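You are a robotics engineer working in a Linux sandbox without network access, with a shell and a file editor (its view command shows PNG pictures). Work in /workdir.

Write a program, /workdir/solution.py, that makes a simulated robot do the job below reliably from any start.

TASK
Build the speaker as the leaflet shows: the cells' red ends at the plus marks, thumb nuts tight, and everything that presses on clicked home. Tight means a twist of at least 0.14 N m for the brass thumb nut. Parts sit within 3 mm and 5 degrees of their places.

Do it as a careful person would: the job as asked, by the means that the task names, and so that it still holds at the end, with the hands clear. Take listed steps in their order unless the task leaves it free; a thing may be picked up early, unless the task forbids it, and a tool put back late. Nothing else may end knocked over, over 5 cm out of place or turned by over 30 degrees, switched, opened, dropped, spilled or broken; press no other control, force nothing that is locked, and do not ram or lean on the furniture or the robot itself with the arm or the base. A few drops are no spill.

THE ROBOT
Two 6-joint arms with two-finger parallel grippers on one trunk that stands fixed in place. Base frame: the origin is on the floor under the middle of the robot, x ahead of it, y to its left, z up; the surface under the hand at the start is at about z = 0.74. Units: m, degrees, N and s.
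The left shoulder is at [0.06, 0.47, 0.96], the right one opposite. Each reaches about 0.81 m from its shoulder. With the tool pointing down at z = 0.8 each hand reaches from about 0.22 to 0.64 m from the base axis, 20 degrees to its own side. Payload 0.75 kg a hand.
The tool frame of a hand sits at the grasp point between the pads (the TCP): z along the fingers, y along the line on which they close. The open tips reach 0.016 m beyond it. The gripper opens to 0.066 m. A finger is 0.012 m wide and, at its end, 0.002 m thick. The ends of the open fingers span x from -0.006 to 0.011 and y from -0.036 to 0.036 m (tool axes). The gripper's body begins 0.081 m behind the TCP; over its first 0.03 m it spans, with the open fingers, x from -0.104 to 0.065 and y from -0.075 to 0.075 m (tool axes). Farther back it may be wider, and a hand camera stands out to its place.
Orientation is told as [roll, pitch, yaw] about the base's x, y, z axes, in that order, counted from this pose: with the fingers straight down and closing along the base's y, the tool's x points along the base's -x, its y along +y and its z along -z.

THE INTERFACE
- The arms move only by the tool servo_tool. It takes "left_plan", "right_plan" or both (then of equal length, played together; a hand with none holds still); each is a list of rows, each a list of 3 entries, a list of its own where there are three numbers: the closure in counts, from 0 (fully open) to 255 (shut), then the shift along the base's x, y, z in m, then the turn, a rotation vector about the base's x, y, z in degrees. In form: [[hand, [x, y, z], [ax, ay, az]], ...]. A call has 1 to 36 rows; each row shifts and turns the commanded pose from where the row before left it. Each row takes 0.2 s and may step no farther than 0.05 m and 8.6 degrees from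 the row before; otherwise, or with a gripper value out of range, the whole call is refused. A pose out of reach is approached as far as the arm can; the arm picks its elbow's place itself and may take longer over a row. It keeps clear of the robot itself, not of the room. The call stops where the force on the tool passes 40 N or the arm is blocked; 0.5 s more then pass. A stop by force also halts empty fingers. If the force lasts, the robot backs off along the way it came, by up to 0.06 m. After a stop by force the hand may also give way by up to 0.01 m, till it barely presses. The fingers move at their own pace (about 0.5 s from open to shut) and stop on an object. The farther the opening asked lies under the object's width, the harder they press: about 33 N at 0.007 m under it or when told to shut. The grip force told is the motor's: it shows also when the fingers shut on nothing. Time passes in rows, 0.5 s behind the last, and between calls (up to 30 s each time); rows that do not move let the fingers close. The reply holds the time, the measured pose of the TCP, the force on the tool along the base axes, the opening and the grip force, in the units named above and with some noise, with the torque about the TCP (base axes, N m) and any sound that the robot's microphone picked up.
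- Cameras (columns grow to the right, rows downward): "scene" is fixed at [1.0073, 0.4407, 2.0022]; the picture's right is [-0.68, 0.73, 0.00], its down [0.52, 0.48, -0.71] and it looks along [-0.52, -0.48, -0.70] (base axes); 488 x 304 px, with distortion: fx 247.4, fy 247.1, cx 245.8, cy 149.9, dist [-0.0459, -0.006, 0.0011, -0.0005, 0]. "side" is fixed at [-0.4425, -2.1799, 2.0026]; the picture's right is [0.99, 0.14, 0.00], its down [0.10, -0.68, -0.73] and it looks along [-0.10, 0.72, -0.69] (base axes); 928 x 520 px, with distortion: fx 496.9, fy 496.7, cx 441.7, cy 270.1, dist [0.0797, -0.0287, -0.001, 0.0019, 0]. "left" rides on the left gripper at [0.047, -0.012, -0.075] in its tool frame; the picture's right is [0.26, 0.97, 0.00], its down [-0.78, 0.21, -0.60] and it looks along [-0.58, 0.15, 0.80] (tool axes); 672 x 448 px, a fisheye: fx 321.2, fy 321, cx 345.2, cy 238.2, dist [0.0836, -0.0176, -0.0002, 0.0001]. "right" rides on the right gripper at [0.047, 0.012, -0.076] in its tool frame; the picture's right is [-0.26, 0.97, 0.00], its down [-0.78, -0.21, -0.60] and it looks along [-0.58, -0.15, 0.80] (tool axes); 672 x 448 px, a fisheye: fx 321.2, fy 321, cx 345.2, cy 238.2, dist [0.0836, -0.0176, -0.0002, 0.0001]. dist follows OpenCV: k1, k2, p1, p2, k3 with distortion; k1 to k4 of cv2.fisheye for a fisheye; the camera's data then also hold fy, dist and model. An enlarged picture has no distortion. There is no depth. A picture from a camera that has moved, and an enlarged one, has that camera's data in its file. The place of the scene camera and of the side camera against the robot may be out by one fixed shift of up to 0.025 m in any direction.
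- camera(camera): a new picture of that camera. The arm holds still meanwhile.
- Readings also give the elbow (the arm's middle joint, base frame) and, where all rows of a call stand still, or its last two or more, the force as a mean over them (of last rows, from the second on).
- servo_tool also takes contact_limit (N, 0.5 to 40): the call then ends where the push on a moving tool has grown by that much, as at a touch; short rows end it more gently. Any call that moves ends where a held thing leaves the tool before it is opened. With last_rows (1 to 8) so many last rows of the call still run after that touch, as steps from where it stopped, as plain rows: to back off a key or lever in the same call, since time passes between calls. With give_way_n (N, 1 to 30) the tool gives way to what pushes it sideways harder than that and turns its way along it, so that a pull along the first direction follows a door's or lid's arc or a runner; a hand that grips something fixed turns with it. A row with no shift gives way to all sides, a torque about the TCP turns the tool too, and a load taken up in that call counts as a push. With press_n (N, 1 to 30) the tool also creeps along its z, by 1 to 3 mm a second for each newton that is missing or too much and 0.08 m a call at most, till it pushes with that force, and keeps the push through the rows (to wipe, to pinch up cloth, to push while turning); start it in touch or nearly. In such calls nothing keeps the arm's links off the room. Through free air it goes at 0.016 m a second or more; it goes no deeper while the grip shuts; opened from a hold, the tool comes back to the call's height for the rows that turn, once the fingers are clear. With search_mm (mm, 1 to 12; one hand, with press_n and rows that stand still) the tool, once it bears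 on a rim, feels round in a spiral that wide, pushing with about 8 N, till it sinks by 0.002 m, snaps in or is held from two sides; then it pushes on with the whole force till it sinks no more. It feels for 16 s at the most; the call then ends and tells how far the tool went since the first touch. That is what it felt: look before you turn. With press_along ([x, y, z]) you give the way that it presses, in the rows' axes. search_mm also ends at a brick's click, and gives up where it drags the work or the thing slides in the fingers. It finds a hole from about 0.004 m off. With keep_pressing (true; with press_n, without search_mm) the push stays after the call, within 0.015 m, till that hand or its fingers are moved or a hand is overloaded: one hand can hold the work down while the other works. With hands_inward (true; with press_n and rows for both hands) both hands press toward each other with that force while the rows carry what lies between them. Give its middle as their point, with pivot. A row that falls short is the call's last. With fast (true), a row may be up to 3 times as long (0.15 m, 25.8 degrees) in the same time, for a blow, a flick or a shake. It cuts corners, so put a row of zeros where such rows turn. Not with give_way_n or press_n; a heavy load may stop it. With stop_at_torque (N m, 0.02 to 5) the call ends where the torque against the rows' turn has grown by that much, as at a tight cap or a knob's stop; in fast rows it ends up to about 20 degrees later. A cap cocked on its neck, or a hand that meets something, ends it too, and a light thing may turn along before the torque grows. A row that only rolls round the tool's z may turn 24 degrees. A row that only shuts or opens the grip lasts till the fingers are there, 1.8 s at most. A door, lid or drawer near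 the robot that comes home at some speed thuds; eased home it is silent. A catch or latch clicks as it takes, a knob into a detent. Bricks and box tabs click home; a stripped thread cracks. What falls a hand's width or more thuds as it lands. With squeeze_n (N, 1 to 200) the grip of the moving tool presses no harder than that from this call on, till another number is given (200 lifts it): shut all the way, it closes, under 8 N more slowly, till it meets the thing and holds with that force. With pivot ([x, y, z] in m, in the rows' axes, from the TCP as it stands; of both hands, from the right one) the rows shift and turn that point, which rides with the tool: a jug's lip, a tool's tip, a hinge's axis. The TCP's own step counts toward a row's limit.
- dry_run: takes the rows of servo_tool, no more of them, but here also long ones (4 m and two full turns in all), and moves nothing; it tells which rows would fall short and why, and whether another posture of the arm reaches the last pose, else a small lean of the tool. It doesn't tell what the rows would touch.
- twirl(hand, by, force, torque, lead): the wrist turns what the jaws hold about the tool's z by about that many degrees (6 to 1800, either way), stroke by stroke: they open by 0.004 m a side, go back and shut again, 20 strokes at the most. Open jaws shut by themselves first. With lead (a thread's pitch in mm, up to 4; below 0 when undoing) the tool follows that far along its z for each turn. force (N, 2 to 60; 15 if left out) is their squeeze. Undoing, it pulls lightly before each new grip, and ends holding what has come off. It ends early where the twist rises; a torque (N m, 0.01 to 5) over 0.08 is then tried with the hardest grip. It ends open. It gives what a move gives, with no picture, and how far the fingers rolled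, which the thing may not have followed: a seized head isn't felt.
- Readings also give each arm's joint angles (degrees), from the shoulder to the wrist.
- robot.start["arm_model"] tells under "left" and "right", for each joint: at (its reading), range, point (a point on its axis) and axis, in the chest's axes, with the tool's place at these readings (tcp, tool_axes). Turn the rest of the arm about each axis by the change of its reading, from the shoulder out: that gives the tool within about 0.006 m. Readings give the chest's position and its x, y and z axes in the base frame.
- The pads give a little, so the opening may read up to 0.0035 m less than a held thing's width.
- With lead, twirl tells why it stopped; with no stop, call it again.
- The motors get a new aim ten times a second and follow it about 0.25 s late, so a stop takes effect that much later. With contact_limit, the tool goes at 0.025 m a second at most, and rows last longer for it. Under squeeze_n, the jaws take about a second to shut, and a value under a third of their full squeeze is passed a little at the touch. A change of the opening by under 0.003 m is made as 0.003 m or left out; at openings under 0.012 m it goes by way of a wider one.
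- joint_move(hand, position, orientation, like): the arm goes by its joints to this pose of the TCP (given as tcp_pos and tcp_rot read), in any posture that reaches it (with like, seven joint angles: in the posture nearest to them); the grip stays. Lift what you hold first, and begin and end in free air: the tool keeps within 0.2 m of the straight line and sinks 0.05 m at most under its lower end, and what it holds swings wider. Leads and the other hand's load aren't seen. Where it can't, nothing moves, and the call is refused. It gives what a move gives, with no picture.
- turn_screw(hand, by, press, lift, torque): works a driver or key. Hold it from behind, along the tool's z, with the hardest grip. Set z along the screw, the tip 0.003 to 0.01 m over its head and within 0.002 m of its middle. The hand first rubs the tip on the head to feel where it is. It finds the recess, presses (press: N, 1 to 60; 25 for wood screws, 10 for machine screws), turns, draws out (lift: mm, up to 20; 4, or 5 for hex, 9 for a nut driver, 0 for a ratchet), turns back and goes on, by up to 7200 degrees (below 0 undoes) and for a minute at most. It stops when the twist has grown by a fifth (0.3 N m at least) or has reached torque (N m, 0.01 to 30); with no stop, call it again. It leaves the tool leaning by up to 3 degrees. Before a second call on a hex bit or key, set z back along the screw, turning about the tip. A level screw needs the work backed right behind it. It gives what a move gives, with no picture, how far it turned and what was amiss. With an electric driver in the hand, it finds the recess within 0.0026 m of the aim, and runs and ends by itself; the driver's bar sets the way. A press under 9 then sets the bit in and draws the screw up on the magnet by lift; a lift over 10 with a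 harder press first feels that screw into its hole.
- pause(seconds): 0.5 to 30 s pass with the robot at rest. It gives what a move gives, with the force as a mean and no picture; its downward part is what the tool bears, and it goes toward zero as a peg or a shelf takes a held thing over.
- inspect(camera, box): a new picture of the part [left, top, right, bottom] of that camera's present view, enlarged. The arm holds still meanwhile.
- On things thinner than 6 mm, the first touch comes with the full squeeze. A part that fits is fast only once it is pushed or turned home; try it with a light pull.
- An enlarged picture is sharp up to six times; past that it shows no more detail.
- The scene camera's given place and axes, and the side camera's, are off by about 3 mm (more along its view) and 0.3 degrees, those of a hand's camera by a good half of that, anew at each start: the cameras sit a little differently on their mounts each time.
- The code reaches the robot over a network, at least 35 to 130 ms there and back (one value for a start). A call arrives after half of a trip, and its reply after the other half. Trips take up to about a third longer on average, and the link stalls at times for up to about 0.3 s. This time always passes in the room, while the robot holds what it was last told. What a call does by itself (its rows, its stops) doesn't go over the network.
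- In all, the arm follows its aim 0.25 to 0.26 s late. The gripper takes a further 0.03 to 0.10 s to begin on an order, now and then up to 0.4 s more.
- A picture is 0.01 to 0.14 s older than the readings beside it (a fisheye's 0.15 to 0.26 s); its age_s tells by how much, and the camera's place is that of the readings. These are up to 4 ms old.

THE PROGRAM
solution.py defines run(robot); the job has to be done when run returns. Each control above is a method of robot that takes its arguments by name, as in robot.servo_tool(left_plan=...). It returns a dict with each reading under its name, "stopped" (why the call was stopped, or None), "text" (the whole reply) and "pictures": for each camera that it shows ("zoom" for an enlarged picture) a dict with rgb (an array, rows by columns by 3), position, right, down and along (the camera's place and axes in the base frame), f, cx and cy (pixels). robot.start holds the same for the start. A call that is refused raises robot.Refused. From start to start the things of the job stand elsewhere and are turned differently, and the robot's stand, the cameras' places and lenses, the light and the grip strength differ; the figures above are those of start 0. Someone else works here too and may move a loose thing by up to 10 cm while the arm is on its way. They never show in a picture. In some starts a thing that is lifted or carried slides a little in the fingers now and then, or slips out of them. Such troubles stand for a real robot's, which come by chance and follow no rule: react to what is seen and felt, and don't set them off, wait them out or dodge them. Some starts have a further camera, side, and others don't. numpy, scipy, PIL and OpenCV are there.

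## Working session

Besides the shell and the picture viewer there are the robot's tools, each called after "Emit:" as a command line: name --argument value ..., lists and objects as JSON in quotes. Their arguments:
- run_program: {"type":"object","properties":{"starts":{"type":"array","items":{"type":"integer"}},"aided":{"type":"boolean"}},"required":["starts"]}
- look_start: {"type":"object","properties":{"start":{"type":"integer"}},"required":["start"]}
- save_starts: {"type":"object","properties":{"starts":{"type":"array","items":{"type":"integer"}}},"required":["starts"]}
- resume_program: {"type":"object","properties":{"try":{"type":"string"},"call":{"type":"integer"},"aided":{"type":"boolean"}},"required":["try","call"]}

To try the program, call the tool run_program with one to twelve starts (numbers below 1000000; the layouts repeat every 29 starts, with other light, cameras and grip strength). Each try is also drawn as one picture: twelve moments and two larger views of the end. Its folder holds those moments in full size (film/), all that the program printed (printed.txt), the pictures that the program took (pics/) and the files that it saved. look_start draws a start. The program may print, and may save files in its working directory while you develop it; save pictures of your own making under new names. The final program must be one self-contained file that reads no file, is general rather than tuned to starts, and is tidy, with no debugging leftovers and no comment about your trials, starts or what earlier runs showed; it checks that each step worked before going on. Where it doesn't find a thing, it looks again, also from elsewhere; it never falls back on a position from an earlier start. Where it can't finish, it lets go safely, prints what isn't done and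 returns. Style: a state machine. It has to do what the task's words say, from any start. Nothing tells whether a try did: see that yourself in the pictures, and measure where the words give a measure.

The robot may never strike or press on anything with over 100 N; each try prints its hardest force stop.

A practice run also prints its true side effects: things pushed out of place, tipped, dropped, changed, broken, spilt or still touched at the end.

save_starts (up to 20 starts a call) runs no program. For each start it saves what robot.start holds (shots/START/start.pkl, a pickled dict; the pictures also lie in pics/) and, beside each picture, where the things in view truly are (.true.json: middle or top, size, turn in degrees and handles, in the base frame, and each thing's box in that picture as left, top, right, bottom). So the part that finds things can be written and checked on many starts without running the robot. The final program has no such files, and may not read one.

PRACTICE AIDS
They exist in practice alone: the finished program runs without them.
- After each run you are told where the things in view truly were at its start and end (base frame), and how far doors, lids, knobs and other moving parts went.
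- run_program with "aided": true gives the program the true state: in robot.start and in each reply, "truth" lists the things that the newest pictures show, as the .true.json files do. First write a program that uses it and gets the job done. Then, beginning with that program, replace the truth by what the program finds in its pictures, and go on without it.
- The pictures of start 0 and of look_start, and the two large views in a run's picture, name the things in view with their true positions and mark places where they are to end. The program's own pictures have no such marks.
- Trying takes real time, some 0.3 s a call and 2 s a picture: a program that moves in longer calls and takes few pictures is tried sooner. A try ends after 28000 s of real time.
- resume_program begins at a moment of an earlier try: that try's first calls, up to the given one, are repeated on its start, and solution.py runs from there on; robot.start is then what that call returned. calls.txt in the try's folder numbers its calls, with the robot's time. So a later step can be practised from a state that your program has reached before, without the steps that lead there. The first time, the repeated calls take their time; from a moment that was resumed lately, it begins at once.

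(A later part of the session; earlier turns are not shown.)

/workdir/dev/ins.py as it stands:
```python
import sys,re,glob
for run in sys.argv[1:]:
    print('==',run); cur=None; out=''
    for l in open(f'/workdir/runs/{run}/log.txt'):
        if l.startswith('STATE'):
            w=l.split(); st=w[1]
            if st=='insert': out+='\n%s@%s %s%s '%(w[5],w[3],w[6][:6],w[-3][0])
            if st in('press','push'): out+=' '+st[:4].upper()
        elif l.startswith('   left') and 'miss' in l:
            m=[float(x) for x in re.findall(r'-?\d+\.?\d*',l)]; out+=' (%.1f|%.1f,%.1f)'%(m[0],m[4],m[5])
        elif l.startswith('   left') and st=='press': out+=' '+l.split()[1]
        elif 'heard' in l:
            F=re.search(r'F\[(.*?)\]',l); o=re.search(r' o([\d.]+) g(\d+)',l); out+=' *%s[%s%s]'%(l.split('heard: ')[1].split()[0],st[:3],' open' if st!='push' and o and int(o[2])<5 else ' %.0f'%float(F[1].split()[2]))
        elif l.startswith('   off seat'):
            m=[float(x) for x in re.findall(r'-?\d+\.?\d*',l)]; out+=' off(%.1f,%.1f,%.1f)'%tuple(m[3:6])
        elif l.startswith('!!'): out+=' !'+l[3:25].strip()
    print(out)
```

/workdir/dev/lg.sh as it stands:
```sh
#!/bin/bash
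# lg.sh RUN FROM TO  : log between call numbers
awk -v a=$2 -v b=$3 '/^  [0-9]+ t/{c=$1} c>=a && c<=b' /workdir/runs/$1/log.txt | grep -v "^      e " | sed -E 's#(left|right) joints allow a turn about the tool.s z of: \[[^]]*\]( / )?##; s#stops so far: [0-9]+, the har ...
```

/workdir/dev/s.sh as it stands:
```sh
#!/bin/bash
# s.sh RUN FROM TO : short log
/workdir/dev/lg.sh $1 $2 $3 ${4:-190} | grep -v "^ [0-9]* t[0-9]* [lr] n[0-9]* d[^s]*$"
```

```bash
cd /workdir && python3 dev/ins.py 032_start29 032_start32 032_start40 032_start47 032_start49 032_start50 032_start52 | cut -c1-210
```

```text
== 032_start29

0@212 celll  *snap[ins 7] (-0.1|1.3,-0.1) PRES off(-0.1,0.2,0.9)
1@248 celll  (3.8|1.2,0.1) PRES *snap[pre 11] 0.3 off(-0.3,1.4,1.9)
2@287 amplifl  (0.1|1.5,-0.8) PRES -0.0 off(0.6,0.1,0.4)
3@317 frontl  (12.9|0.7,-0.4) (2.3|2.3,0.2) PRES 2.4 off(0.2,-0.9,-0.1)
4@356 thumbl  (5.4|0.8,0.2) PRES 5.3 off(-0.4,0.7,4.5) off(-1.1,1.3,5.1) off(-1.0,1.4,4.2) off(-0.8,1.5,3.1) off(-0.8,1.4,2.5) off(-0.4,1.4,1.6) off(-0.3,1.4,0.6) off(-0.3,1.4,-0.2) off(-0.3,0.8,-0.8)
5@477 thumbl  (4.9|1.0,-0.9) PRES 4.8 off(0.2,0.5,4.2) off(-0.3,1.1,4.9) off(-0.1,0.8,4.6) off(-0.1,0.8,3.7) off(-0.1,0.8,2.8) off(-0.1,0.8,1.9) off(-0.1,0.8,1.2) off(-0.1,0.8,0.3) off(-0.3,0.2,-1.2)
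6@601 thumbr  (5.2|0.1,0.9) PRES 5.2 off(-0.5,1.0,4.5) off(-1.3,0.8,5.1) off(-1.3,0.8,4.6) off(-1.3,0.8,3.8) off(-1.3,0.8,2.9) off(-1.1,0.9,2.3) off(-1.2,0.8,1.2) off(-1.2,0.8,0.4) off(-1.0,0.8,-1.0) !pick: the
8@748 driverr  (-0.9|0.7,-0.2) PRES -0.9 off(-0.4,-1.1,-0.1)
9@789 driverr  (0.2|1.1,-0.3) PRES 0.2 off(-0.0,-0.9,-0.1)
10@833 griller  (9.3|1.0,1.4) (7.6|3.2,2.6) PRES 6.4 1.0 *snap[pre 21] -0.3 off(-0.1,-0.3,1.2)
11@885 griller  (9.8|-0.2,0.9) (9.8|1.3,1.9) (10.3|-0.6,0.2) (2.2|0.6,1.3) PRES 2.1 1.9 *snap[pre 14] 0.6 off(-0.1,0.1,1.4)
12@939 tweeter  (0.5|1.2,1.4) PRES 0.5 0.3 0.2 0.0 *snap[pre 24] -0.8 off(0.1,0.2,-0.0)
13@976 tweeter  (0.9|1.1,0.6) PRES 0.9 0.8 0.7 0.7 0.6 0.4 *snap[pre -1] off(0.1,0.2,0.1)
14@1010 volumer  (1.4|0.8,1.6) PRES 1.3 *snap[pre 12] 0.2 off(1.0,1.8,-2.3)
15@1040 greenr  (0.1|0.9,0.4) PRES -0.1 -0.4 *snap[pre 20] -1.5 off(-1.0,0.5,1.2)
16@1074 whiter  (0.6|0.9,1.4) PRES 0.6 *snap[pre 14] -0.1 off(-1.1,0.4,2.9)
17@1108 oranger  (-0.1|0.7,1.1) PRES -0.3 -0.6 -0.7 -0.8 *snap[pre 25] -1.6 off(-0.7,0.8,1.1) !The speaker is built. !calls 1127 pics 175 si
== 032_start32

0@119 celll  (6.5|-0.0,-0.2) PRES 3.7 *snap[pre 12] 1.7 off(-0.2,-0.1,1.4)
1@155 celll  (5.2|-0.3,-0.7) PRES 4.2 *snap[pre 8] -0.9 off(-0.6,1.3,2.2)
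2@198 amplifl  (1.5|0.7,-1.6) PRES 1.5 off(0.2,-0.3,0.5)
3@234 frontl  (13.3|-1.1,-1.5) (13.5|2.0,0.0) (2.5|-1.1,-0.6) PRES 2.5 off(0.6,-1.8,2.5)
3@286 frontl  (2.9|-0.1,-0.2) PRES 2.9 off(1.2,-1.1,1.5)
4@320 thumbl  (6.0|-0.5,0.1) PRES 5.9 off(-0.8,-0.1,4.9) off(-1.2,0.5,5.4) off(-1.0,0.7,4.5) off(-0.6,0.8,3.5) off(-0.4,0.8,2.6) off(-0.2,0.9,1.8) off(-0.2,1.0,0.7) off(-0.0,1.0,0.0) off(0.5,0.5,-0.6)
5@428 thumbl  (5.3|-0.6,0.0) PRES 5.3 off(1.2,0.1,4.5) off(0.7,0.5,5.3) off(0.8,0.3,4.9) off(0.9,0.4,4.0) off(0.8,0.4,3.1) off(0.8,0.4,2.3) off(0.8,0.4,1.4) off(0.8,0.4,0.6) off(0.6,0.0,-1.2)
6@561 thumbr  (5.6|0.0,1.2) PRES 5.6 off(0.6,0.7,4.7) off(0.1,0.1,5.0) off(0.2,0.2,4.7) off(0.2,0.2,3.8) off(0.1,0.1,2.8) off(0.3,0.1,2.1) off(0.2,0.1,1.1) off(0.2,0.1,0.2) off(0.3,-0.0,-1.3)
7@689 thumbr  (10.0|2.1,1.0) (9.5|2.6,3.1) (5.6|-0.3,-0.4) PRES 5.7 off(0.9,0.2,4.5) off(0.7,-0.1,5.9) off(0.9,-0.0,4.8) off(0.7,-0.1,3.6) off(0.8,-0.1,2.9) off(0.6,-0.1,1.7) off(0.7,-0.2,0.9) off(0.5,-0.3,-0.3
8@808 driverr  (0.5|0.2,0.5) PRES 0.5 off(0.7,0.9,-0.0)
9@850 driverr  (0.1|0.2,0.8) PRES 0.1 off(0.5,0.7,0.1)
10@891 griller  (1.8|-0.4,0.6) PRES 1.8 1.8 1.7 *snap[pre 19] 0.7 off(-0.2,-0.4,1.2)
11@934 griller  (9.4|1.0,1.4) (9.6|1.8,0.9) (9.8|-0.3,-0.3) (11.4|0.7,1.7) (9.2|1.0,-0.5) (9.5|-0.3,1.9) (11.4|1.8,0.2) !insert: the grille doe
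11@1004 griller  (1.7|-0.5,0.2) PRES 1.7 1.6 *snap[pre 20] 0.8 off(-0.2,-0.2,1.5)
12@1040 tweeter  (0.5|0.2,1.1) PRES 0.5 0.5 0.4 *snap[pre 26] -0.5 off(0.0,0.2,0.1) !pick: the fingers did
13@1132 tweeter  (0.9|-0.1,0.5) PRES 0.9 *snap[pre 17] 0.2 off(0.1,0.4,0.1)
14@1165 volumer  (1.3|0.7,0.9) PRES 1.2 0.9 0.9 *snap[pre 21] -0.0 off(1.2,0.3,-2.1)
15@1203 greenr  (-1.1|0.5,0.7) PRES -1.3 -1.4 *snap[pre 18] -2.6 off(0.1,-0.7,1.4)
16@1240 whiter  (0.2|0.6,0.8) PRES 0.1 *snap[pre 14] -0.7 off(0.8,-0.3,3.6)
17@1275 oranger  (-0.6|0.9,1.4) PRES *snap[pre 12] -1.6 off(1.1,0.7,2.0) !The speaker is built. !calls 1295 pics 180 si
== 032_start40

0@120 celll  (6.7|-0.1,0.7) PRES 6.2 2.9 *snap[pre 15] 0.6 off(-0.2,0.2,0.9)
1@159 celll  (6.5|0.1,-0.1) PRES 1.9 *snap[pre 12] 0.3 off(-0.4,1.5,1.9)
2@196 amplifl  (1.2|0.3,-0.5) PRES 1.2 off(-0.1,0.8,0.6)
3@230 frontl  (5.5|0.9,-0.3) PRES 5.5 off(0.6,1.0,1.2)
4@270 thumbl  (4.8|-0.1,0.6) PRES 4.7 off(-0.2,0.4,3.6) off(-0.8,1.2,5.0) off(-0.9,1.2,4.2) off(-0.8,1.1,3.3) off(-0.8,1.5,2.2) off(-0.8,1.1,1.8) off(-0.7,1.5,0.6) off(-0.7,-0.2,-0.1) off(-0.7,0.0,-1.1) off(-0.
5@392 thumbl  (5.6|0.5,-0.2) PRES 5.6 off(-0.1,-0.8,4.4) off(-0.8,0.1,4.6) off(-1.1,0.1,4.1) off(-1.2,0.1,3.1) off(-1.0,-0.1,2.5) off(-1.1,0.1,1.4) off(-1.0,0.0,0.8) off(-1.1,-0.0,-0.1) off(-0.1,-0.8,-1.0) off(
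6@569 thumbr  (4.8|-0.5,1.2) PRES 4.7 off(0.4,-0.6,4.6) off(-0.1,-0.9,5.8) off(0.1,-0.9,5.3) off(-0.2,-0.8,4.2) off(0.1,-0.9,3.5) off(0.0,-0.8,2.5) off(-0.2,-0.6,1.7) off(-0.1,-0.7,0.9) off(-0.3,-0.8,-0.4)
7@723 thumbr  (6.1|-0.9,0.5) PRES 6.1 off(0.3,-0.2,5.5) off(0.0,-0.1,5.5) off(0.2,-0.4,4.8) off(0.0,-0.6,3.8) off(0.0,-0.6,2.8) off(-0.0,-0.7,1.9) off(-0.0,-0.7,0.9) off(-0.1,-0.8,-0.0) off(0.1,-0.8,-0.9)
8@832 driverr  (-0.1|0.3,1.1) PRES -0.0 off(0.8,-0.4,-0.0)
9@874 driverr  (-0.1|0.3,0.7) PRES -0.1 off(0.8,0.1,-0.2)
10@916 griller  (1.7|-0.4,1.2) PRES 1.7 1.6 *snap[pre 22] 0.4 off(-0.1,-0.2,1.3)
11@951 griller  (11.4|1.0,0.8) (11.5|1.9,1.5) (9.6|0.0,0.6) (11.4|0.1,2.0) (11.5|0.7,-0.5) (1.8|-1.3,1.3) PRES 1.6 *snap[pre 15] 0.7 off(-0.2,0.1,1.2)
12@1014 tweeter  (1.3|-0.8,1.5) PRES 1.3 1.2 *snap[pre 18] 0.4 off(0.2,0.2,0.3)
13@1056 tweeter  (1.1|-0.3,0.9) PRES 1.1 1.1 0.9 *snap[pre 23] 0.8 off(0.1,0.4,0.4)
14@1091 volumer  (0.8|0.5,1.3) PRES 0.8 0.6 0.6 *snap[pre 22] -0.6 off(1.3,0.3,-2.7)
15@1124 greenr  (-0.3|-0.6,1.9) PRES -0.3 -0.4 -0.7 -1.3 -3.4 -4.8 off(-0.2,-0.8,3.0) PUSH *snap[pus 23] off(-0.7,-1.4,1.9)
16@1179 whiter  (6.8|0.9,0.8) (7.1|0.7,1.8) (0.5|-1.4,0.5) PRES *snap[pre 10] -0.2 off(-0.6,-0.3,0.8)
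17@1225 oranger  (0.6|0.1,0.6) PRES 0.5 0.4 0.3 *snap[pre 19] -0.7 off(0.1,0.9,0.0) !The speaker is built. !calls 1246 pics 167 si
== 032_start47

0@112 celll  (6.0|-0.0,-0.2) PRES 2.3 *snap[pre 13] 0.6 off(-0.2,-0.2,0.9)
1@147 celll  (3.0|-0.4,-1.1) PRES 2.9 1.5 *snap[pre 16] -2.4 off(-0.6,1.4,1.8)
2@184 amplifl  (0.0|-0.3,-1.0) PRES -0.1 off(-0.0,0.3,0.5)
3@215 frontl  (0.2|0.6,-0.0) PRES 0.3 off(-0.8,-0.7,-2.8)
4@255 thumbl  (4.7|-0.2,-0.5) PRES 4.8 off(0.1,-0.8,4.4) off(-0.5,-0.2,5.6) off(-0.4,0.3,4.2) off(-0.4,0.1,3.5) off(-0.4,0.1,2.6) off(-0.3,0.1,1.6) off(-0.2,0.1,0.8) off(-0.2,0.2,-0.2) off(-0.2,-0.3,-0.5) off(0
5@370 thumbl  (5.7|-0.1,-0.2) PRES 5.8 off(0.2,-0.1,5.4) off(-0.3,0.3,5.2) off(0.1,-0.1,4.6) off(0.1,-0.1,3.9) off(0.1,-0.1,2.9) off(0.1,-0.1,1.9) off(-0.0,-0.0,0.9) off(0.0,-0.0,0.0) off(-0.1,-0.4,-1.2)
6@480 thumbr  (9.4|0.7,0.7) (9.2|2.9,2.3) (8.5|-1.0,0.6) (8.7|1.3,1.9) (4.4|0.2,-1.5) PRES 4.3 off(0.6,0.0,4.6) off(0.1,-0.3,5.8) off(0.1,-0.5,5.0) off(0.2,-0.4,4.3) off(0.3,-0.4,3.6) off(0.3,-0.4,2.7) off(0.2,
7@628 thumbr  (9.6|0.4,1.3) (9.4|2.4,1.3) (5.4|0.1,-1.1) PRES 5.3 off(0.8,-0.1,5.3) off(0.4,-0.4,6.0) off(0.4,-0.4,5.1) off(0.2,-0.3,3.9) off(0.4,-0.5,3.2) off(0.2,-0.5,2.0) off(0.3,-0.5,1.3) off(0.3,-0.5,0.3) 
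8@745 driverr  (-0.9|0.9,0.8) PRES -0.9 off(0.1,0.6,-0.1)
9@782 driverr  (-0.6|0.8,0.2) PRES -0.5 off(0.2,1.3,-0.1)
10@824 griller  (9.6|0.3,1.4) (1.8|1.1,1.1) PRES 1.4 1.3 1.2 1.2 *snap[pre 27] -0.4 off(-0.3,-0.5,1.0)
11@868 griller  (2.0|0.3,-1.4) PRES 2.0 *snap[pre 14] 1.1 off(-0.1,0.1,1.3)
12@934 tweetel  (1.0|0.3,-1.0) PRES 0.9 0.9 *snap[pre 18] 0.1 off(0.0,-0.4,0.2)
13@972 tweeter  (1.5|0.1,-1.1) PRES 1.5 1.4 1.4 1.3 *snap[pre 27] 0.4 off(-0.5,-2.4,-0.5)
14@1009 volumer  (1.3|1.0,-0.5) PRES 1.0 *snap[pre 14] -0.0 off(1.1,0.5,-0.4)
15@1045 greenr  (1.4|0.8,0.4) PRES 1.4 1.2 1.3 1.1 *snap[pre 27] 0.0 off(-0.1,0.7,2.1)
16@1081 whiter  (-0.2|1.5,0.1) PRES -0.3 *snap[pre 14] -1.0 off(0.3,0.5,-0.7)
17@1116 oranger  (-0.4|1.4,0.0) PRES -0.5 -0.7 -0.8 *snap[pre 21] -1.6 off(-0.0,1.1,0.2) !The speaker is built. !calls 1137 pics 168 si
== 032_start49

0@113 celll  (5.3|0.7,0.4) PRES 5.1 *snap[pre 11] 0.5 off(-0.3,0.1,1.9)
1@148 celll  (5.3|0.2,0.5) PRES 4.7 *snap[pre 10] 0.3 off(-0.6,1.2,2.4)
2@183 amplifl  (0.4|1.5,-1.0) PRES 0.4 off(-0.1,-0.1,0.6)
3@216 frontl  (4.3|0.4,-0.1) PRES 4.0 off(0.3,0.3,-0.5)
4@246 thumbl  (5.8|-0.1,-0.8) PRES 5.7 off(0.1,-0.7,5.0) off(-0.6,-0.3,5.2) off(-0.4,-0.2,4.5) off(-0.5,-0.4,3.8) off(-0.8,-0.3,2.9) off(-0.8,-0.2,1.9) off(-0.9,-0.3,1.1) off(-0.3,-0.2,0.3) off(-0.1,-0.1,-0.1)
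5@330 thumbl  (5.0|-0.5,-0.3) PRES 5.0 off(-0.1,-0.9,4.9) off(-0.5,-0.3,5.2) off(-0.6,-0.3,4.7) off(-0.4,-0.4,3.9) off(-0.4,-0.4,3.0) off(-0.7,-0.3,2.0) off(-1.1,-0.0,1.1) off(-1.1,-0.0,0.2) off(-0.5,-0.7,-0.7)
6@464 thumbr  (5.5|0.1,0.2) PRES 5.4 off(-0.7,-0.2,4.6) off(-1.1,-0.6,5.7) off(-1.1,-0.6,5.1) off(-1.1,-0.6,4.3) off(-1.1,-0.5,3.4) off(-1.0,-0.6,2.6) off(-1.1,-0.5,1.7) off(-1.0,-0.6,0.9) off(-1.0,-0.5,-0.4)
7@595 thumbr  (6.1|0.6,0.4) PRES 6.1 off(-0.6,-0.6,5.3) off(-0.7,-0.8,5.9) off(-1.0,-0.8,4.6) off(-0.9,-0.8,3.8) off(-1.0,-0.8,2.8) off(-1.1,-0.9,1.6) off(-1.0,-0.9,0.8) off(-1.0,-1.0,-0.1) off(-1.0,-0.8,-1.1)
8@709 driverr  (0.4|0.6,1.2) PRES 0.4 off(-0.1,0.3,0.1)
9@754 driverr  (-0.2|0.8,0.2) PRES -0.1 off(-0.0,-0.5,0.1)
10@794 griller  (10.3|0.1,1.1) (2.4|1.2,0.9) PRES 2.4 2.3 *snap[pre 19] 1.3 off(-0.0,-0.2,1.5)
11@837 griller  (2.1|0.4,0.4) PRES 2.1 2.1 2.0 *snap[pre 25] 1.2 off(-0.1,0.1,1.5)
12@873 tweeter  (1.4|1.1,1.2) PRES 1.4 1.3 1.2 *snap[pre 23] 0.5 off(0.1,0.2,0.3)
13@908 tweeter  (1.5|0.5,0.6) PRES 1.3 1.3 1.3 1.3 *snap[pre 26] 0.2 off(0.2,0.5,-1.2)
14@940 volumer  (0.9|0.3,0.2) PRES 0.7 0.2 0.2 *snap[pre 23] -0.9 off(-1.0,-0.6,0.6)
15@978 greenr  (-0.4|0.4,0.9) PRES -0.4 -0.6 -0.7 *snap[pre 23] -1.6 off(-1.1,-0.8,0.6)
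16@1013 whiter  (0.0|0.7,1.0) PRES 0.0 -0.1 -0.2 *snap[pre 25] -1.0 off(-1.4,-0.8,2.5)
17@1045 oranger  (-0.2|1.2,0.8) PRES -0.3 -0.4 -0.5 *snap[pre 23] -1.4 off(-1.0,0.9,0.1) !The speaker is built. !calls 1062 pics 162 si
== 032_start50

0@112 celll  (5.6|0.7,0.4) PRES 4.6 2.7 *snap[pre 17] -1.0 off(-0.3,0.0,0.7)
1@151 celll  (11.9|0.6,-0.7) (4.8|1.1,0.7) PRES 4.5 *snap[pre 9] 0.0 off(-0.3,-0.2,0.9)
2@197 amplifl  (0.2|1.1,0.8) PRES 0.1 off(0.0,0.3,0.2)
3@236 frontl  (12.8|1.6,-1.0) (0.6|1.4,0.6) PRES 0.6 off(1.4,1.2,-3.1)
4@285 thumbl  (9.6|1.1,-1.2) (9.7|1.9,-0.3) (9.6|-0.2,-1.1) (5.4|-0.7,1.9) PRES 5.4 off(-0.5,0.6,4.4) off(-1.2,1.1,5.3) off(-0.9,1.3,4.3) off(-0.5,1.1,3.6) off(-0.4,1.1,2.7) off(-0.6,1.0,2.0) off(-0.6,0.9,1.3) 
5@413 thumbl  (9.5|0.5,-0.9) (8.9|2.6,-1.3) (4.8|0.1,0.9) PRES 4.9 off(-0.3,0.5,5.1) off(-0.7,1.2,5.5) off(-1.1,1.2,4.6) off(-1.2,1.3,3.7) off(-1.2,1.2,2.7) off(-0.6,1.0,2.2) off(-0.5,1.0,1.4) off(-0.6,1.0,0.5)
6@557 thumbr  (9.9|0.4,0.1) (9.8|1.8,1.4) (9.6|-0.9,-0.1) (5.9|-0.6,1.9) PRES 5.9 off(-0.2,0.9,4.8) off(-0.7,0.7,5.6) off(-0.8,0.7,4.9) off(-0.6,0.7,4.2) off(-0.5,0.7,3.4) off(-0.5,0.7,2.5) off(-0.6,0.7,1.6) of
7@698 thumbr  (9.9|-0.7,-0.6) (9.6|1.4,1.2) (5.8|-1.1,-0.4) PRES 5.8 off(-0.2,0.9,5.5) off(-0.7,0.9,5.5) off(-0.4,0.8,4.9) off(-0.6,0.8,3.8) off(-0.4,0.9,3.1) off(-0.5,0.8,2.0) off(-0.5,0.8,1.2) off(-0.6,0.7,0.
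8@824 driverr  (-0.2|0.5,1.5) PRES -0.3 off(1.1,-0.1,-0.1)
9@864 driverr  (-0.4|-0.1,-0.4) PRES -0.4 off(0.7,-0.4,-0.1)
10@900 griller  (1.8|0.6,0.6) PRES 1.7 1.6 1.4 *snap[pre 24] 0.6 off(-0.0,-0.3,1.3)
11@938 griller  (1.9|-0.3,0.7) PRES 1.8 1.8 *snap[pre 17] 0.8 off(-0.1,0.0,1.4)
12@977 tweeter  (1.3|-0.3,1.3) PRES 1.2 1.2 1.1 1.0 *snap[pre 26] 0.1 off(0.1,0.2,0.0)
13@1013 tweeter  (1.2|-0.0,0.2) PRES 1.1 1.0 0.9 0.8 *snap[pre 26] -0.1 off(0.1,0.2,0.2)
14@1047 volumer  (-0.7|-0.0,1.2) PRES -0.9 -1.4 *snap[pre 18] -2.1 off(0.1,1.6,-3.7)
15@1081 greenr  (0.2|0.6,1.3) PRES 0.2 0.1 0.0 *snap[pre 24] -1.1 off(-0.1,0.5,1.0)
16@1121 whiter  (0.5|0.3,1.4) PRES 0.4 0.3 -0.1 *snap[pre 22] -1.0 off(-0.4,0.5,3.2)
17@1156 oranger  (5.1|-0.5,0.3) (-0.1|0.5,2.0) PRES -0.4 -0.7 *snap[pre 16] -1.5 off(-0.0,0.8,1.3) !The speaker is built. !calls 1185 pics 162 si
== 032_start52

0@123 celll  (6.9|0.0,0.7) PRES 5.4 5.4 *snap[pre 13] 1.4 off(-0.3,0.2,2.4)
1@163 celll  (4.5|-0.1,0.2) PRES 2.1 2.0 *snap[pre 18] -0.0 off(-0.2,1.3,2.0)
2@203 amplifl  (0.1|0.2,0.0) PRES 0.0 off(0.2,-0.1,0.4)
3@238 frontl  (1.2|0.7,-0.3) PRES 1.2 off(0.6,-0.1,-1.3)
4@281 thumbl  (8.8|0.1,-0.3) (9.3|2.2,-0.2) (9.4|-0.9,-1.3) (5.4|-0.7,1.4) PRES 5.4 off(0.1,0.8,4.4) off(-0.6,1.5,5.0) off(-0.7,1.3,4.7) off(-0.6,1.2,4.0) off(-0.8,1.3,3.1) off(-1.0,1.1,2.3) off(-0.9,1.2,1.4) o
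5@392 thumbl  (5.3|-0.1,0.2) PRES 5.3 off(0.0,-0.6,4.6) off(-0.3,-0.1,5.2) off(-0.3,-0.2,4.8) off(-0.3,-0.2,3.8) off(-0.2,-0.3,3.1) off(-0.3,-0.2,2.1) off(-0.2,-0.3,1.3) off(-0.3,-0.3,0.6) off(-0.3,-0.5,-0.8)
6@518 thumbr  (5.0|0.1,0.1) PRES 5.0 off(0.8,-0.8,5.1) off(0.3,-1.0,5.4) off(0.5,-1.1,4.8) off(0.5,-1.1,3.9) off(0.5,-1.1,2.9) off(0.5,-1.2,1.9) off(0.5,-1.2,1.0) off(0.5,-1.1,0.4) off(0.9,-1.3,-0.9) !pick: the
8@675 driverr  (0.4|-0.2,1.5) PRES 0.5 off(0.6,0.2,-0.0)
9@717 driverr  (-0.1|-0.4,0.1) PRES -0.2 off(0.2,-0.9,-0.1)
10@756 griller  (9.8|1.1,1.9) (11.5|1.4,1.1) (10.0|-0.7,1.7) (11.5|-0.0,2.4) (9.8|0.7,0.1) (11.9|-1.7,1.8) (11.7|2.2,1.7) !insert: the grille doe
10@824 griller  (10.1|0.5,0.5) (12.2|2.2,0.8) (2.1|-1.5,0.4) PRES 2.1 2.1 1.9 *snap[pre 24] 1.1 off(-0.1,-0.3,1.4)
11@893 griller  (9.7|0.3,-0.1) (11.6|1.1,1.5) (11.6|0.6,-0.6) (2.2|0.1,1.6) PRES 1.9 1.7 1.5 *snap[pre 21] 0.7 off(-0.3,0.0,1.5)
12@951 tweeter  (1.1|-0.8,1.0) PRES 1.0 0.9 0.8 *snap[pre 18] 0.0 off(-0.0,0.1,0.3)
13@987 tweeter  (1.2|0.2,0.7) PRES 1.0 *snap[pre 14] 0.1 off(0.1,0.2,0.4)
14@1019 volumer  (-0.6|0.0,1.1) PRES -0.5 -0.7 -1.0 *snap[pre 18] -1.9 off(1.3,-0.5,-0.0)
15@1054 greenr  (-0.2|0.5,0.8) PRES *snap[pre 12] -1.3 off(0.7,-1.3,-0.2)
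16@1085 whiter  (1.4|0.0,1.1) PRES 1.3 1.0 *snap[pre 18] 0.4 off(-0.2,-1.2,3.9)
17@1120 oranger  (0.0|0.1,1.1) PRES 0.0 -0.3 -0.3 *snap[pre 21] -1.2 off(0.4,0.4,1.9) !The speaker is built. !calls 1144 pics 164 si
```

```bash
cd /workdir && awk '/^STATE insert call 9[0-9][0-9] step 11/{f=1} f&&/^STATE press/{exit} f' runs/032_start40/log.txt | sed -E 's#(left|right) joints allow.*##; s/ +/ /g; s/\[ /[/g' | cut -c1-150 | awk '/^ [0-9]+ t/{split($0,a,"F"); split(a[2],b,"T"); F=b[1]; n=$1" "$5; next} {print n, $0, F}' | head -64
```

```text
 STATE insert call 951 step 11 grille right t1344 real1992 
952 n2  e [-2.9 -1.6 -1.6] q [52.51 25.4 101.98 -0.51 52.49 -8.02] sl [0.08 0.63 -0.25 -0.15 -0.14 0.06] [-4.5 -6.2 2.7] 
953 n2  e [0.1 -0.1 0.1] q [52.3 25.5 101.85 -0.51 51.79 -8.02] sl [-0.14 0.66 -0.25 0.01 -0.12 0.04] [-5.4 -7.3 2.9] 
953 n2  above [0.03 -0.03 -0.01 0.15 -0.14 -1.84] [-5.4 -7.3 2.9] 
954 n2  e [0.9 0.6 1.6] q [52.3 25.63 101.97 -0.53 51.17 -8.01] sl [0.08 0.66 0.22 0.04 -0.05 0.02] [0.7 2.3 10.4] 
954 n2  left 11.4 miss [0.32 -0.28 -0.01 0.98 0.75 11.44] [0.7 2.3 10.4] 
955 n3  e [0.9 0.8 0.1] q [52.27 25.63 101.17 -0.61 52.27 -8.1 ] sl [-0.1 -0.66 -0.17 0.13 0.14 -0. ] [-0.2 -0.5 -5.9] 
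956 n2  e [0.3 -0.2 -0.4] q [52.24 25.52 101.54 -0.57 51.97 -8.18] sl [-0.01 -0.61 0.19 0.15 -0.03 0.06] [7. 9.5 -4.2] 
956 n2  above [0.1 -0.14 0.13 0.27 -0.19 -0.62] [7. 9.5 -4.2] 
957 n2  e [0.1 0.2 0.5] q [52.26 25.87 101.52 -0.48 51.71 -7.9 ] sl [0.04 0.66 -0.1 0.1 -0.13 0.01] [-3. -3.2 2.6] 
958 n2  e [0.5 0.7 2.9] q [52.25 25.88 101.53 -0.47 51.51 -8.1 ] sl [0.01 0.66 0.25 -0.07 -0.14 -0.05] [-1. -1.1 11.2] 
958 n2  left 11.5 miss [0.24 -0.16 0. 1.85 1.53 11.46] [-1. -1.1 11.2] 
959 n3  e [1.4 0.4 -1.2] q [52.3 25.59 101.55 -0.53 52.36 -7.92] sl [0.15 -0.66 0.25 -0.05 0.03 0.06] [5.9 8. -5.7] 
960 n2  e [-1.7 0.3 0.4] q [52.58 25.05 102.49 -0.43 51.5 -8.1 ] sl [0.08 -0.57 0.12 -0.03 -0.05 0.06] [6.8 9.4 -4. ] 
961 n2  e [-0.7 -1. 0.3] q [52.39 25.01 102.55 -0.48 51.52 -7.88] sl [-0.14 0.66 -0.25 -0.15 0.14 0.04] [0. 0.3 2. ] 
962 n2  e [-0.6 -1. 0.3] q [52.38 25.02 102.54 -0.49 51.52 -7.78] sl [0.06 0.66 -0.25 -0.05 0.14 -0.06] [-4.2 -4.5 3.1] 
963 n2  e [0.5 0.8 -0.4] q [52.38 25.49 101.86 -0.38 51.9 -7.87] sl [0.08 0.57 -0.13 -0.15 0.08 -0.06] [-5.9 -7.1 1.3] 
964 n2  e [0.6 0.9 0.2] q [52.39 25.51 101.84 -0.4 51.89 -8.41] sl [0.07 -0.66 0.25 -0.15 -0.14 0.06] [4.9 6.1 -3.9] 
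965 n2  e [1. 0.6 -0.6] q [52.39 25.5 102.06 -0.6 51.49 -7.89] sl [0.06 -0.66 0.25 -0.11 -0.07 0.05] [6.7 9.2 -3.3] 
966 n2  e [0. -0.6 0. ] q [52.39 25.21 102.39 -0.6 51.48 -7.59] sl [0.05 -0.61 0.17 0.15 0.14 -0.06] [6.8 7.8 -4.3] 
967 n2  e [-1. -1.2 0.1] q [52.4 25.2 102.39 -0.46 51.8 -7.59] sl [0.04 0.66 -0.25 0.11 0.09 -0.06] [-3.9 -3.8 0.7] 
967 n2  above [-0.14 0.16 -0.38 -0.97 -1.18 -1.85] [-3.9 -3.8 0.7] 
968 n2  e [-0.6 -0.6 2.1] q [52.42 25.42 102.21 -0.51 51.78 -7.91] sl [0.01 0.66 -0.22 -0.06 -0.14 -0.06] [-5.6 -7.3 4.8] 
969 n2  e [1.2 1.2 0.7] q [52.39 25.77 102.15 -0.51 50.94 -8.27] sl [-0. 0.66 0.25 0.04 -0.08 0.06] [0.1 0.7 6.5] 
970 n2  e [1.2 1.3 3. ] q [52.4 25.74 102.21 -0.53 50.82 -8.21] sl [0.05 0.66 0.25 0.06 -0.14 0.06] [-3.1 -2.3 9.6] 
970 n2  left 9.6 miss [0.31 -0.28 0.28 0.01 0.64 9.62] [-3.1 -2.3 9.6] 
971 n3  e [0.6 0.9 -0.8] q [52.47 25.73 101.22 -0.5 52.22 -7.99] sl [0.1 -0.66 -0.17 0.02 0.14 0.06] [0.3 -1. -6.1] 
972 n2  e [0.6 0.9 0.8] q [52.46 25.54 101.43 -0.48 51.93 -8. ] sl [-0.02 -0.63 0.25 -0.04 -0.07 0.06] [6.8 9.1 -3.3] 
973 n2  e [0.1 -0. -0.5] q [52.44 25.51 101.67 -0.5 51.79 -8. ] sl [0.01 0.27 0.09 -0.06 0.14 0.06] [4.4 5.2 0.2] 
973 n2  above [0.18 -0.13 0.11 0.07 -0.04 -1.13] [4.4 5.2 0.2] 
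974 n2  e [0.3 0.1 0.9] q [52.48 25.81 101.65 -0.6 51.54 -7.3 ] sl [0. 0.66 -0.25 0.09 -0.1 0.01] [-4.6 -5.5 3.2] 
975 n2  e [0.1 0.5 2.9] q [52.46 25.83 101.64 -0.44 51.51 -8.31] sl [-0.04 0.66 0.06 0.12 -0.14 -0.01] [-3.7 -3.3 8.3] 
975 n2  left 11.4 miss [0.2 -0.09 0.4 0.14 2.01 11.36] [-3.7 -3.3 8.3] 
976 n3  e [0.9 -0.3 -0.1] q [52.07 25.4 101.63 -0.48 52.54 -8.2 ] sl [-0.1 -0.66 0.25 -0.15 0.03 0.06] [6. 9. -4.8] 
977 n2  e [-0.3 0.5 -0. ] q [52.32 25.2 102.05 -0.62 51.89 -7.83] sl [0.11 -0.66 0.25 0.07 -0.12 -0.06] [6.7 8.8 -4.4] 
978 n2  e [-0. 0.2 0.2] q [52.22 25.1 102.26 -0.49 51.6 -8.11] sl [-0.15 0.54 0.1 0.14 -0.03 -0.06] [0.6 1.7 -1.6] 
978 n2  above [0.19 -0.14 -0.01 -0.05 0.16 -0.54] [0.6 1.7 -1.6] 
979 n2  e [0. 0.2 3. ] q [52.21 25.1 102.25 -0.49 51.59 -8.12] sl [-0.03 0.66 -0.25 -0.03 -0.14 -0.02] [-2.3 -3.4 1.2] 
980 n2  e [0.5 0.9 1.3] q [52.23 25.34 102.24 -0.51 51.22 -8.1 ] sl [-0.03 0.66 -0.25 -0. -0.05 -0.04] [-3.1 -3.5 3.4] 
981 n2  e [0.5 0.7 2.2] q [52.2 25.52 102.12 -0.47 51.38 -8.18] sl [-0.04 0.66 0.22 -0. -0.14 0.02] [-5.6 -6.3 7.5] 
982 n2  e [0.7 0.9 2.9] q [52.2 25.55 102.08 -0.47 51.32 -8.38] sl [0.01 0.66 0.25 -0.08 -0.14 0.06] [-0.8 -1.5 12.3] 
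982 n2  left 11.5 miss [0.2 -0.13 0.22 0.73 -0.49 11.54] [-0.8 -1.5 12.3] 
983 n3  e [-0.2 -1.2 -2.2] q [52.43 25.59 101.79 -0.45 52.2 -8.07] sl [0.15 -0.66 -0.25 -0.13 0.1 0.06] [0.9 1.6 -5.6] 
984 n2  e [-0.5 -0.1 -0.4] q [52.58 25.5 101.99 -0.49 51.69 -7.88] sl [0.13 -0.63 0.2 -0.11 -0.1 0.06] [7.9 8.6 -4.6] 
985 n2  e [-0.5 -0.1 -0.3] q [52.58 25.49 101.99 -0.5 51.7 -7.58] sl [-0.13 0.1 -0.25 -0.03 0.14 -0.06] [0.9 0.9 -2.5] 
986 n2  e [-0.3 0.2 0.5] q [52.59 25.5 101.78 -0.5 51.99 -7.58] sl [-0.14 0.2 -0.21 -0.03 0.06 -0.06] [-2.9 -5.3 -0.1] 
986 n2  above [-0.07 0.06 -0.17 -0.35 0.22 -1.53] [-2.9 -5.3 -0.1] 
987 n2  e [0.9 1.2 2.4] q [52.55 25.52 101.9 -0.53 51.32 -7.59] sl [-0.11 0.66 0.25 0.02 -0.1 -0.06] [0.9 1.3 3.5] 
988 n2  e [-0.2 -0.4 -1. ] q [52.54 25.95 102.1 -0.54 51.2 -7.94] sl [-0.03 0.63 0.14 0.09 0.14 -0.01] [-0.8 -1.8 1.4] 
989 n2  e [-0.3 0.2 0.6] q [52.58 26.27 102.12 -0.49 50.81 -7.88] sl [-0.06 0.66 0.13 0.09 -0.14 0.06] [2.5 1.3 3.2] 
990 n2  e [-0.4 0.4 -0.6] q [52.57 26.7 102.21 -0.4 50.29 -8.01] sl [-0.13 0.63 0.25 -0.09 -0.12 0.06] [0.2 0.5 4. ] 
991 n2  e [0. 0.5 2.3] q [52.62 26.78 102.24 -0.62 50.06 -7.42] sl [-0.15 0.66 0.25 -0.1 -0.14 0.01] [-0.8 -0.9 9. ] 
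991 n2  left 1.8 miss [0.02 -0.14 -0.24 -1.26 1.29 1.85] [-0.8 -0.9 9. ] 
```

```bash
cd /workdir && dev/s.sh 032_start29 60 197 150 | grep -E "STATE|pin|dis|!!|stopped|edge" | head -60; grep -B3 "search: the right arm falls" runs/032_start46/log.txt | head -8 | cut -c1-200
```

```text
 pin shell s0.94 a0.94 sh1.69 t1.00 (500.6 -134.6 740.4 | 0.2 -0.1 151.2) d[0.15 0.2 0.88 0.02 -1.9 0.36]
 pin shell s0.88 a0.88 sh3.33 t1.00 (371.7 -74.9 741.4 | 0.1 -0.1 -92.5) d[0.15 0.09 -0.8 0.02 3.06 1.44]
STATE shift_shell call 79 step -1 None right t137 real197
 pin shell s0.86 a0.86 sh2.05 t1.00 (371.0 -72.9 741.2 | 0.0 -0.2 -92.5) d[0.23 0.03 0. -0.63 1.95 1.25]
 pin shell s0.89 a0.89 sh3.29 t1.00 (370.3 -75.0 741.1 | 0.1 -0.1 -92.4) d[0.14 0.09 -0.61 -1.14 -1.68 1.13]
STATE shift_shell call 96 step -1 None right t159 real219
 pin shell s0.87 a0.87 sh2.03 t1.00 (369.9 -73.3 741.3 | 0.0 -0.3 -92.4) d[0.31 0. 0. -0.4 1.73 1.3]
 pin shell s0.89 a0.89 sh3.31 t1.00 (370.2 -75.8 740.9 | 0.1 -0.1 -91.8) d[0.13 0.07 -0.4 -1.18 -3.09 0.92]
STATE shift_shell call 113 step -1 None right t180 real242
 pin shell s0.87 a0.87 sh2.08 t1.00 (369.4 -73.9 741.3 | -0.0 -0.3 -91.9) d[0.26 -0. -0. -0.84 1.94 1.31]
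 pin shell s0.88 a0.88 sh3.29 t1.00 (368.7 -75.7 741.2 | 0.1 -0.2 -91.7) d[0.15 0.08 -0.52 -1.52 -1.63 1.22]
STATE shift_shell call 129 step -1 None right t201 real263
 pin shell s0.87 a0.87 sh2.04 t1.00 (368.2 -74.1 741.3 | -0.0 -0.3 -91.7) d[0.28 -0.04 -0.02 -0.5 1.56 1.33]
 pin shell s0.87 a0.87 sh3.30 t1.00 (367.8 -75.8 741.1 | 0.1 -0.2 -91.7) d[0.18 0.08 -0.52 -1.11 -1.79 1.15]
STATE shift_shell call 145 step -1 None right t222 real285
 pin shell s0.87 a0.87 sh2.05 t1.00 (367.1 -74.1 741.2 | -0.0 -0.2 -91.7) d[0.21 -0.02 -0.01 -0.65 1.66 1.21]
 pin shell s0.87 a0.87 sh3.33 t1.00 (367.3 -75.4 741.1 | 0.1 -0.2 -91.5) d[0.2 0.06 -0.51 -1.15 -0.9 1.14]
STATE shift_shell call 161 step -1 None right t242 real305
 pin shell s0.87 a0.87 sh2.03 t1.00 (366.7 -74.2 741.2 | -0.1 -0.2 -91.6) d[0.22 -0.06 -0.07 -0.62 1.2 1.2]
 pin shell s0.88 a0.88 sh3.31 t1.00 (366.1 -75.5 741.1 | 0.1 -0.2 -91.6) d[0.21 0.05 -0.45 -1.21 -0.87 1.09]
STATE shift_shell call 178 step -1 None right t264 real328
STATE settle_in call 178 step -1 None right t264 real329
 dis shell s0.88 a0.88 sh3.48 t1.00 (366.4 -75.4 741.5 | 0.2 -0.5 -91.6) 
 dis shell s0.43 a0.43 sh3.36 t0.88 (366.0 -74.7 740.7 | -1.6 0.2 -95.3) 
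 dis shell s0.89 a0.89 sh2.46 t1.00 (366.3 -75.6 741.3 | 0.2 -0.1 -91.9) 
 dis shell s0.89 a0.89 sh2.46 t1.00 (366.3 -75.6 741.3 | 0.2 -0.1 -91.9) 
 dis shell s0.86 a0.86 sh3.49 t1.00 (366.7 -75.1 740.9 | 0.2 -0.2 -91.6) 
 dis shell s0.35 a0.35 sh3.50 t0.75 (370.0 -75.0 733.1 | -1.0 -0.6 -97.5) 
 dis shell s0.89 a0.89 sh3.92 t1.00 (366.4 -71.0 738.9 | 0.1 -0.2 -92.4) 
 dis shell s0.46 a0.49 sh3.82 t0.65 (368.0 -59.1 735.4 | -0.1 0.4 -93.1) 
 dis shell s0.83 a0.83 sh3.49 t1.00 (366.8 -71.4 739.1 | -0.3 -0.1 -92.4) 
 dis shell s0.38 a0.38 sh3.40 t0.71 (364.5 -73.7 739.4 | 1.1 -0.6 -86.2) 
 dis shell s0.90 a0.90 sh2.61 t1.00 (365.7 -71.0 739.5 | 0.1 -0.2 -92.2) 
 dis shell s0.63 a0.63 sh2.65 t1.00 (366.2 -72.4 736.5 | 0.3 1.5 -94.1) 
STATE choose call 196 step -1 None left t294 real364
STATE pick call 196 step 0 cell left t294 real364
STATE choose call 255 step 2 amplifier board right t398 real534
STATE search call 255 step 2 amplifier board right t398 real534
  256 t404 servo r n25 d[-174.   701.4  -73.1] -> p[389.  118.7 865.3] F[ -9.4 -17.   -0.2] T[ 0.15 -0.13  0.  ] o19.5 g0 
!! search: the right arm falls short of a pose
--
STATE choose call 260 step 2 amplifier board right t409 real544
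STATE search call 260 step 2 amplifier board right t409 real544
  261 t412 servo r n10 d[  32.2  160.3 -109.4] -> p[387.5 124.4 871.7] F[ -8.2 -14.3   0.6] T[-0.2   0.1   0.01] o19.5 g0 
```

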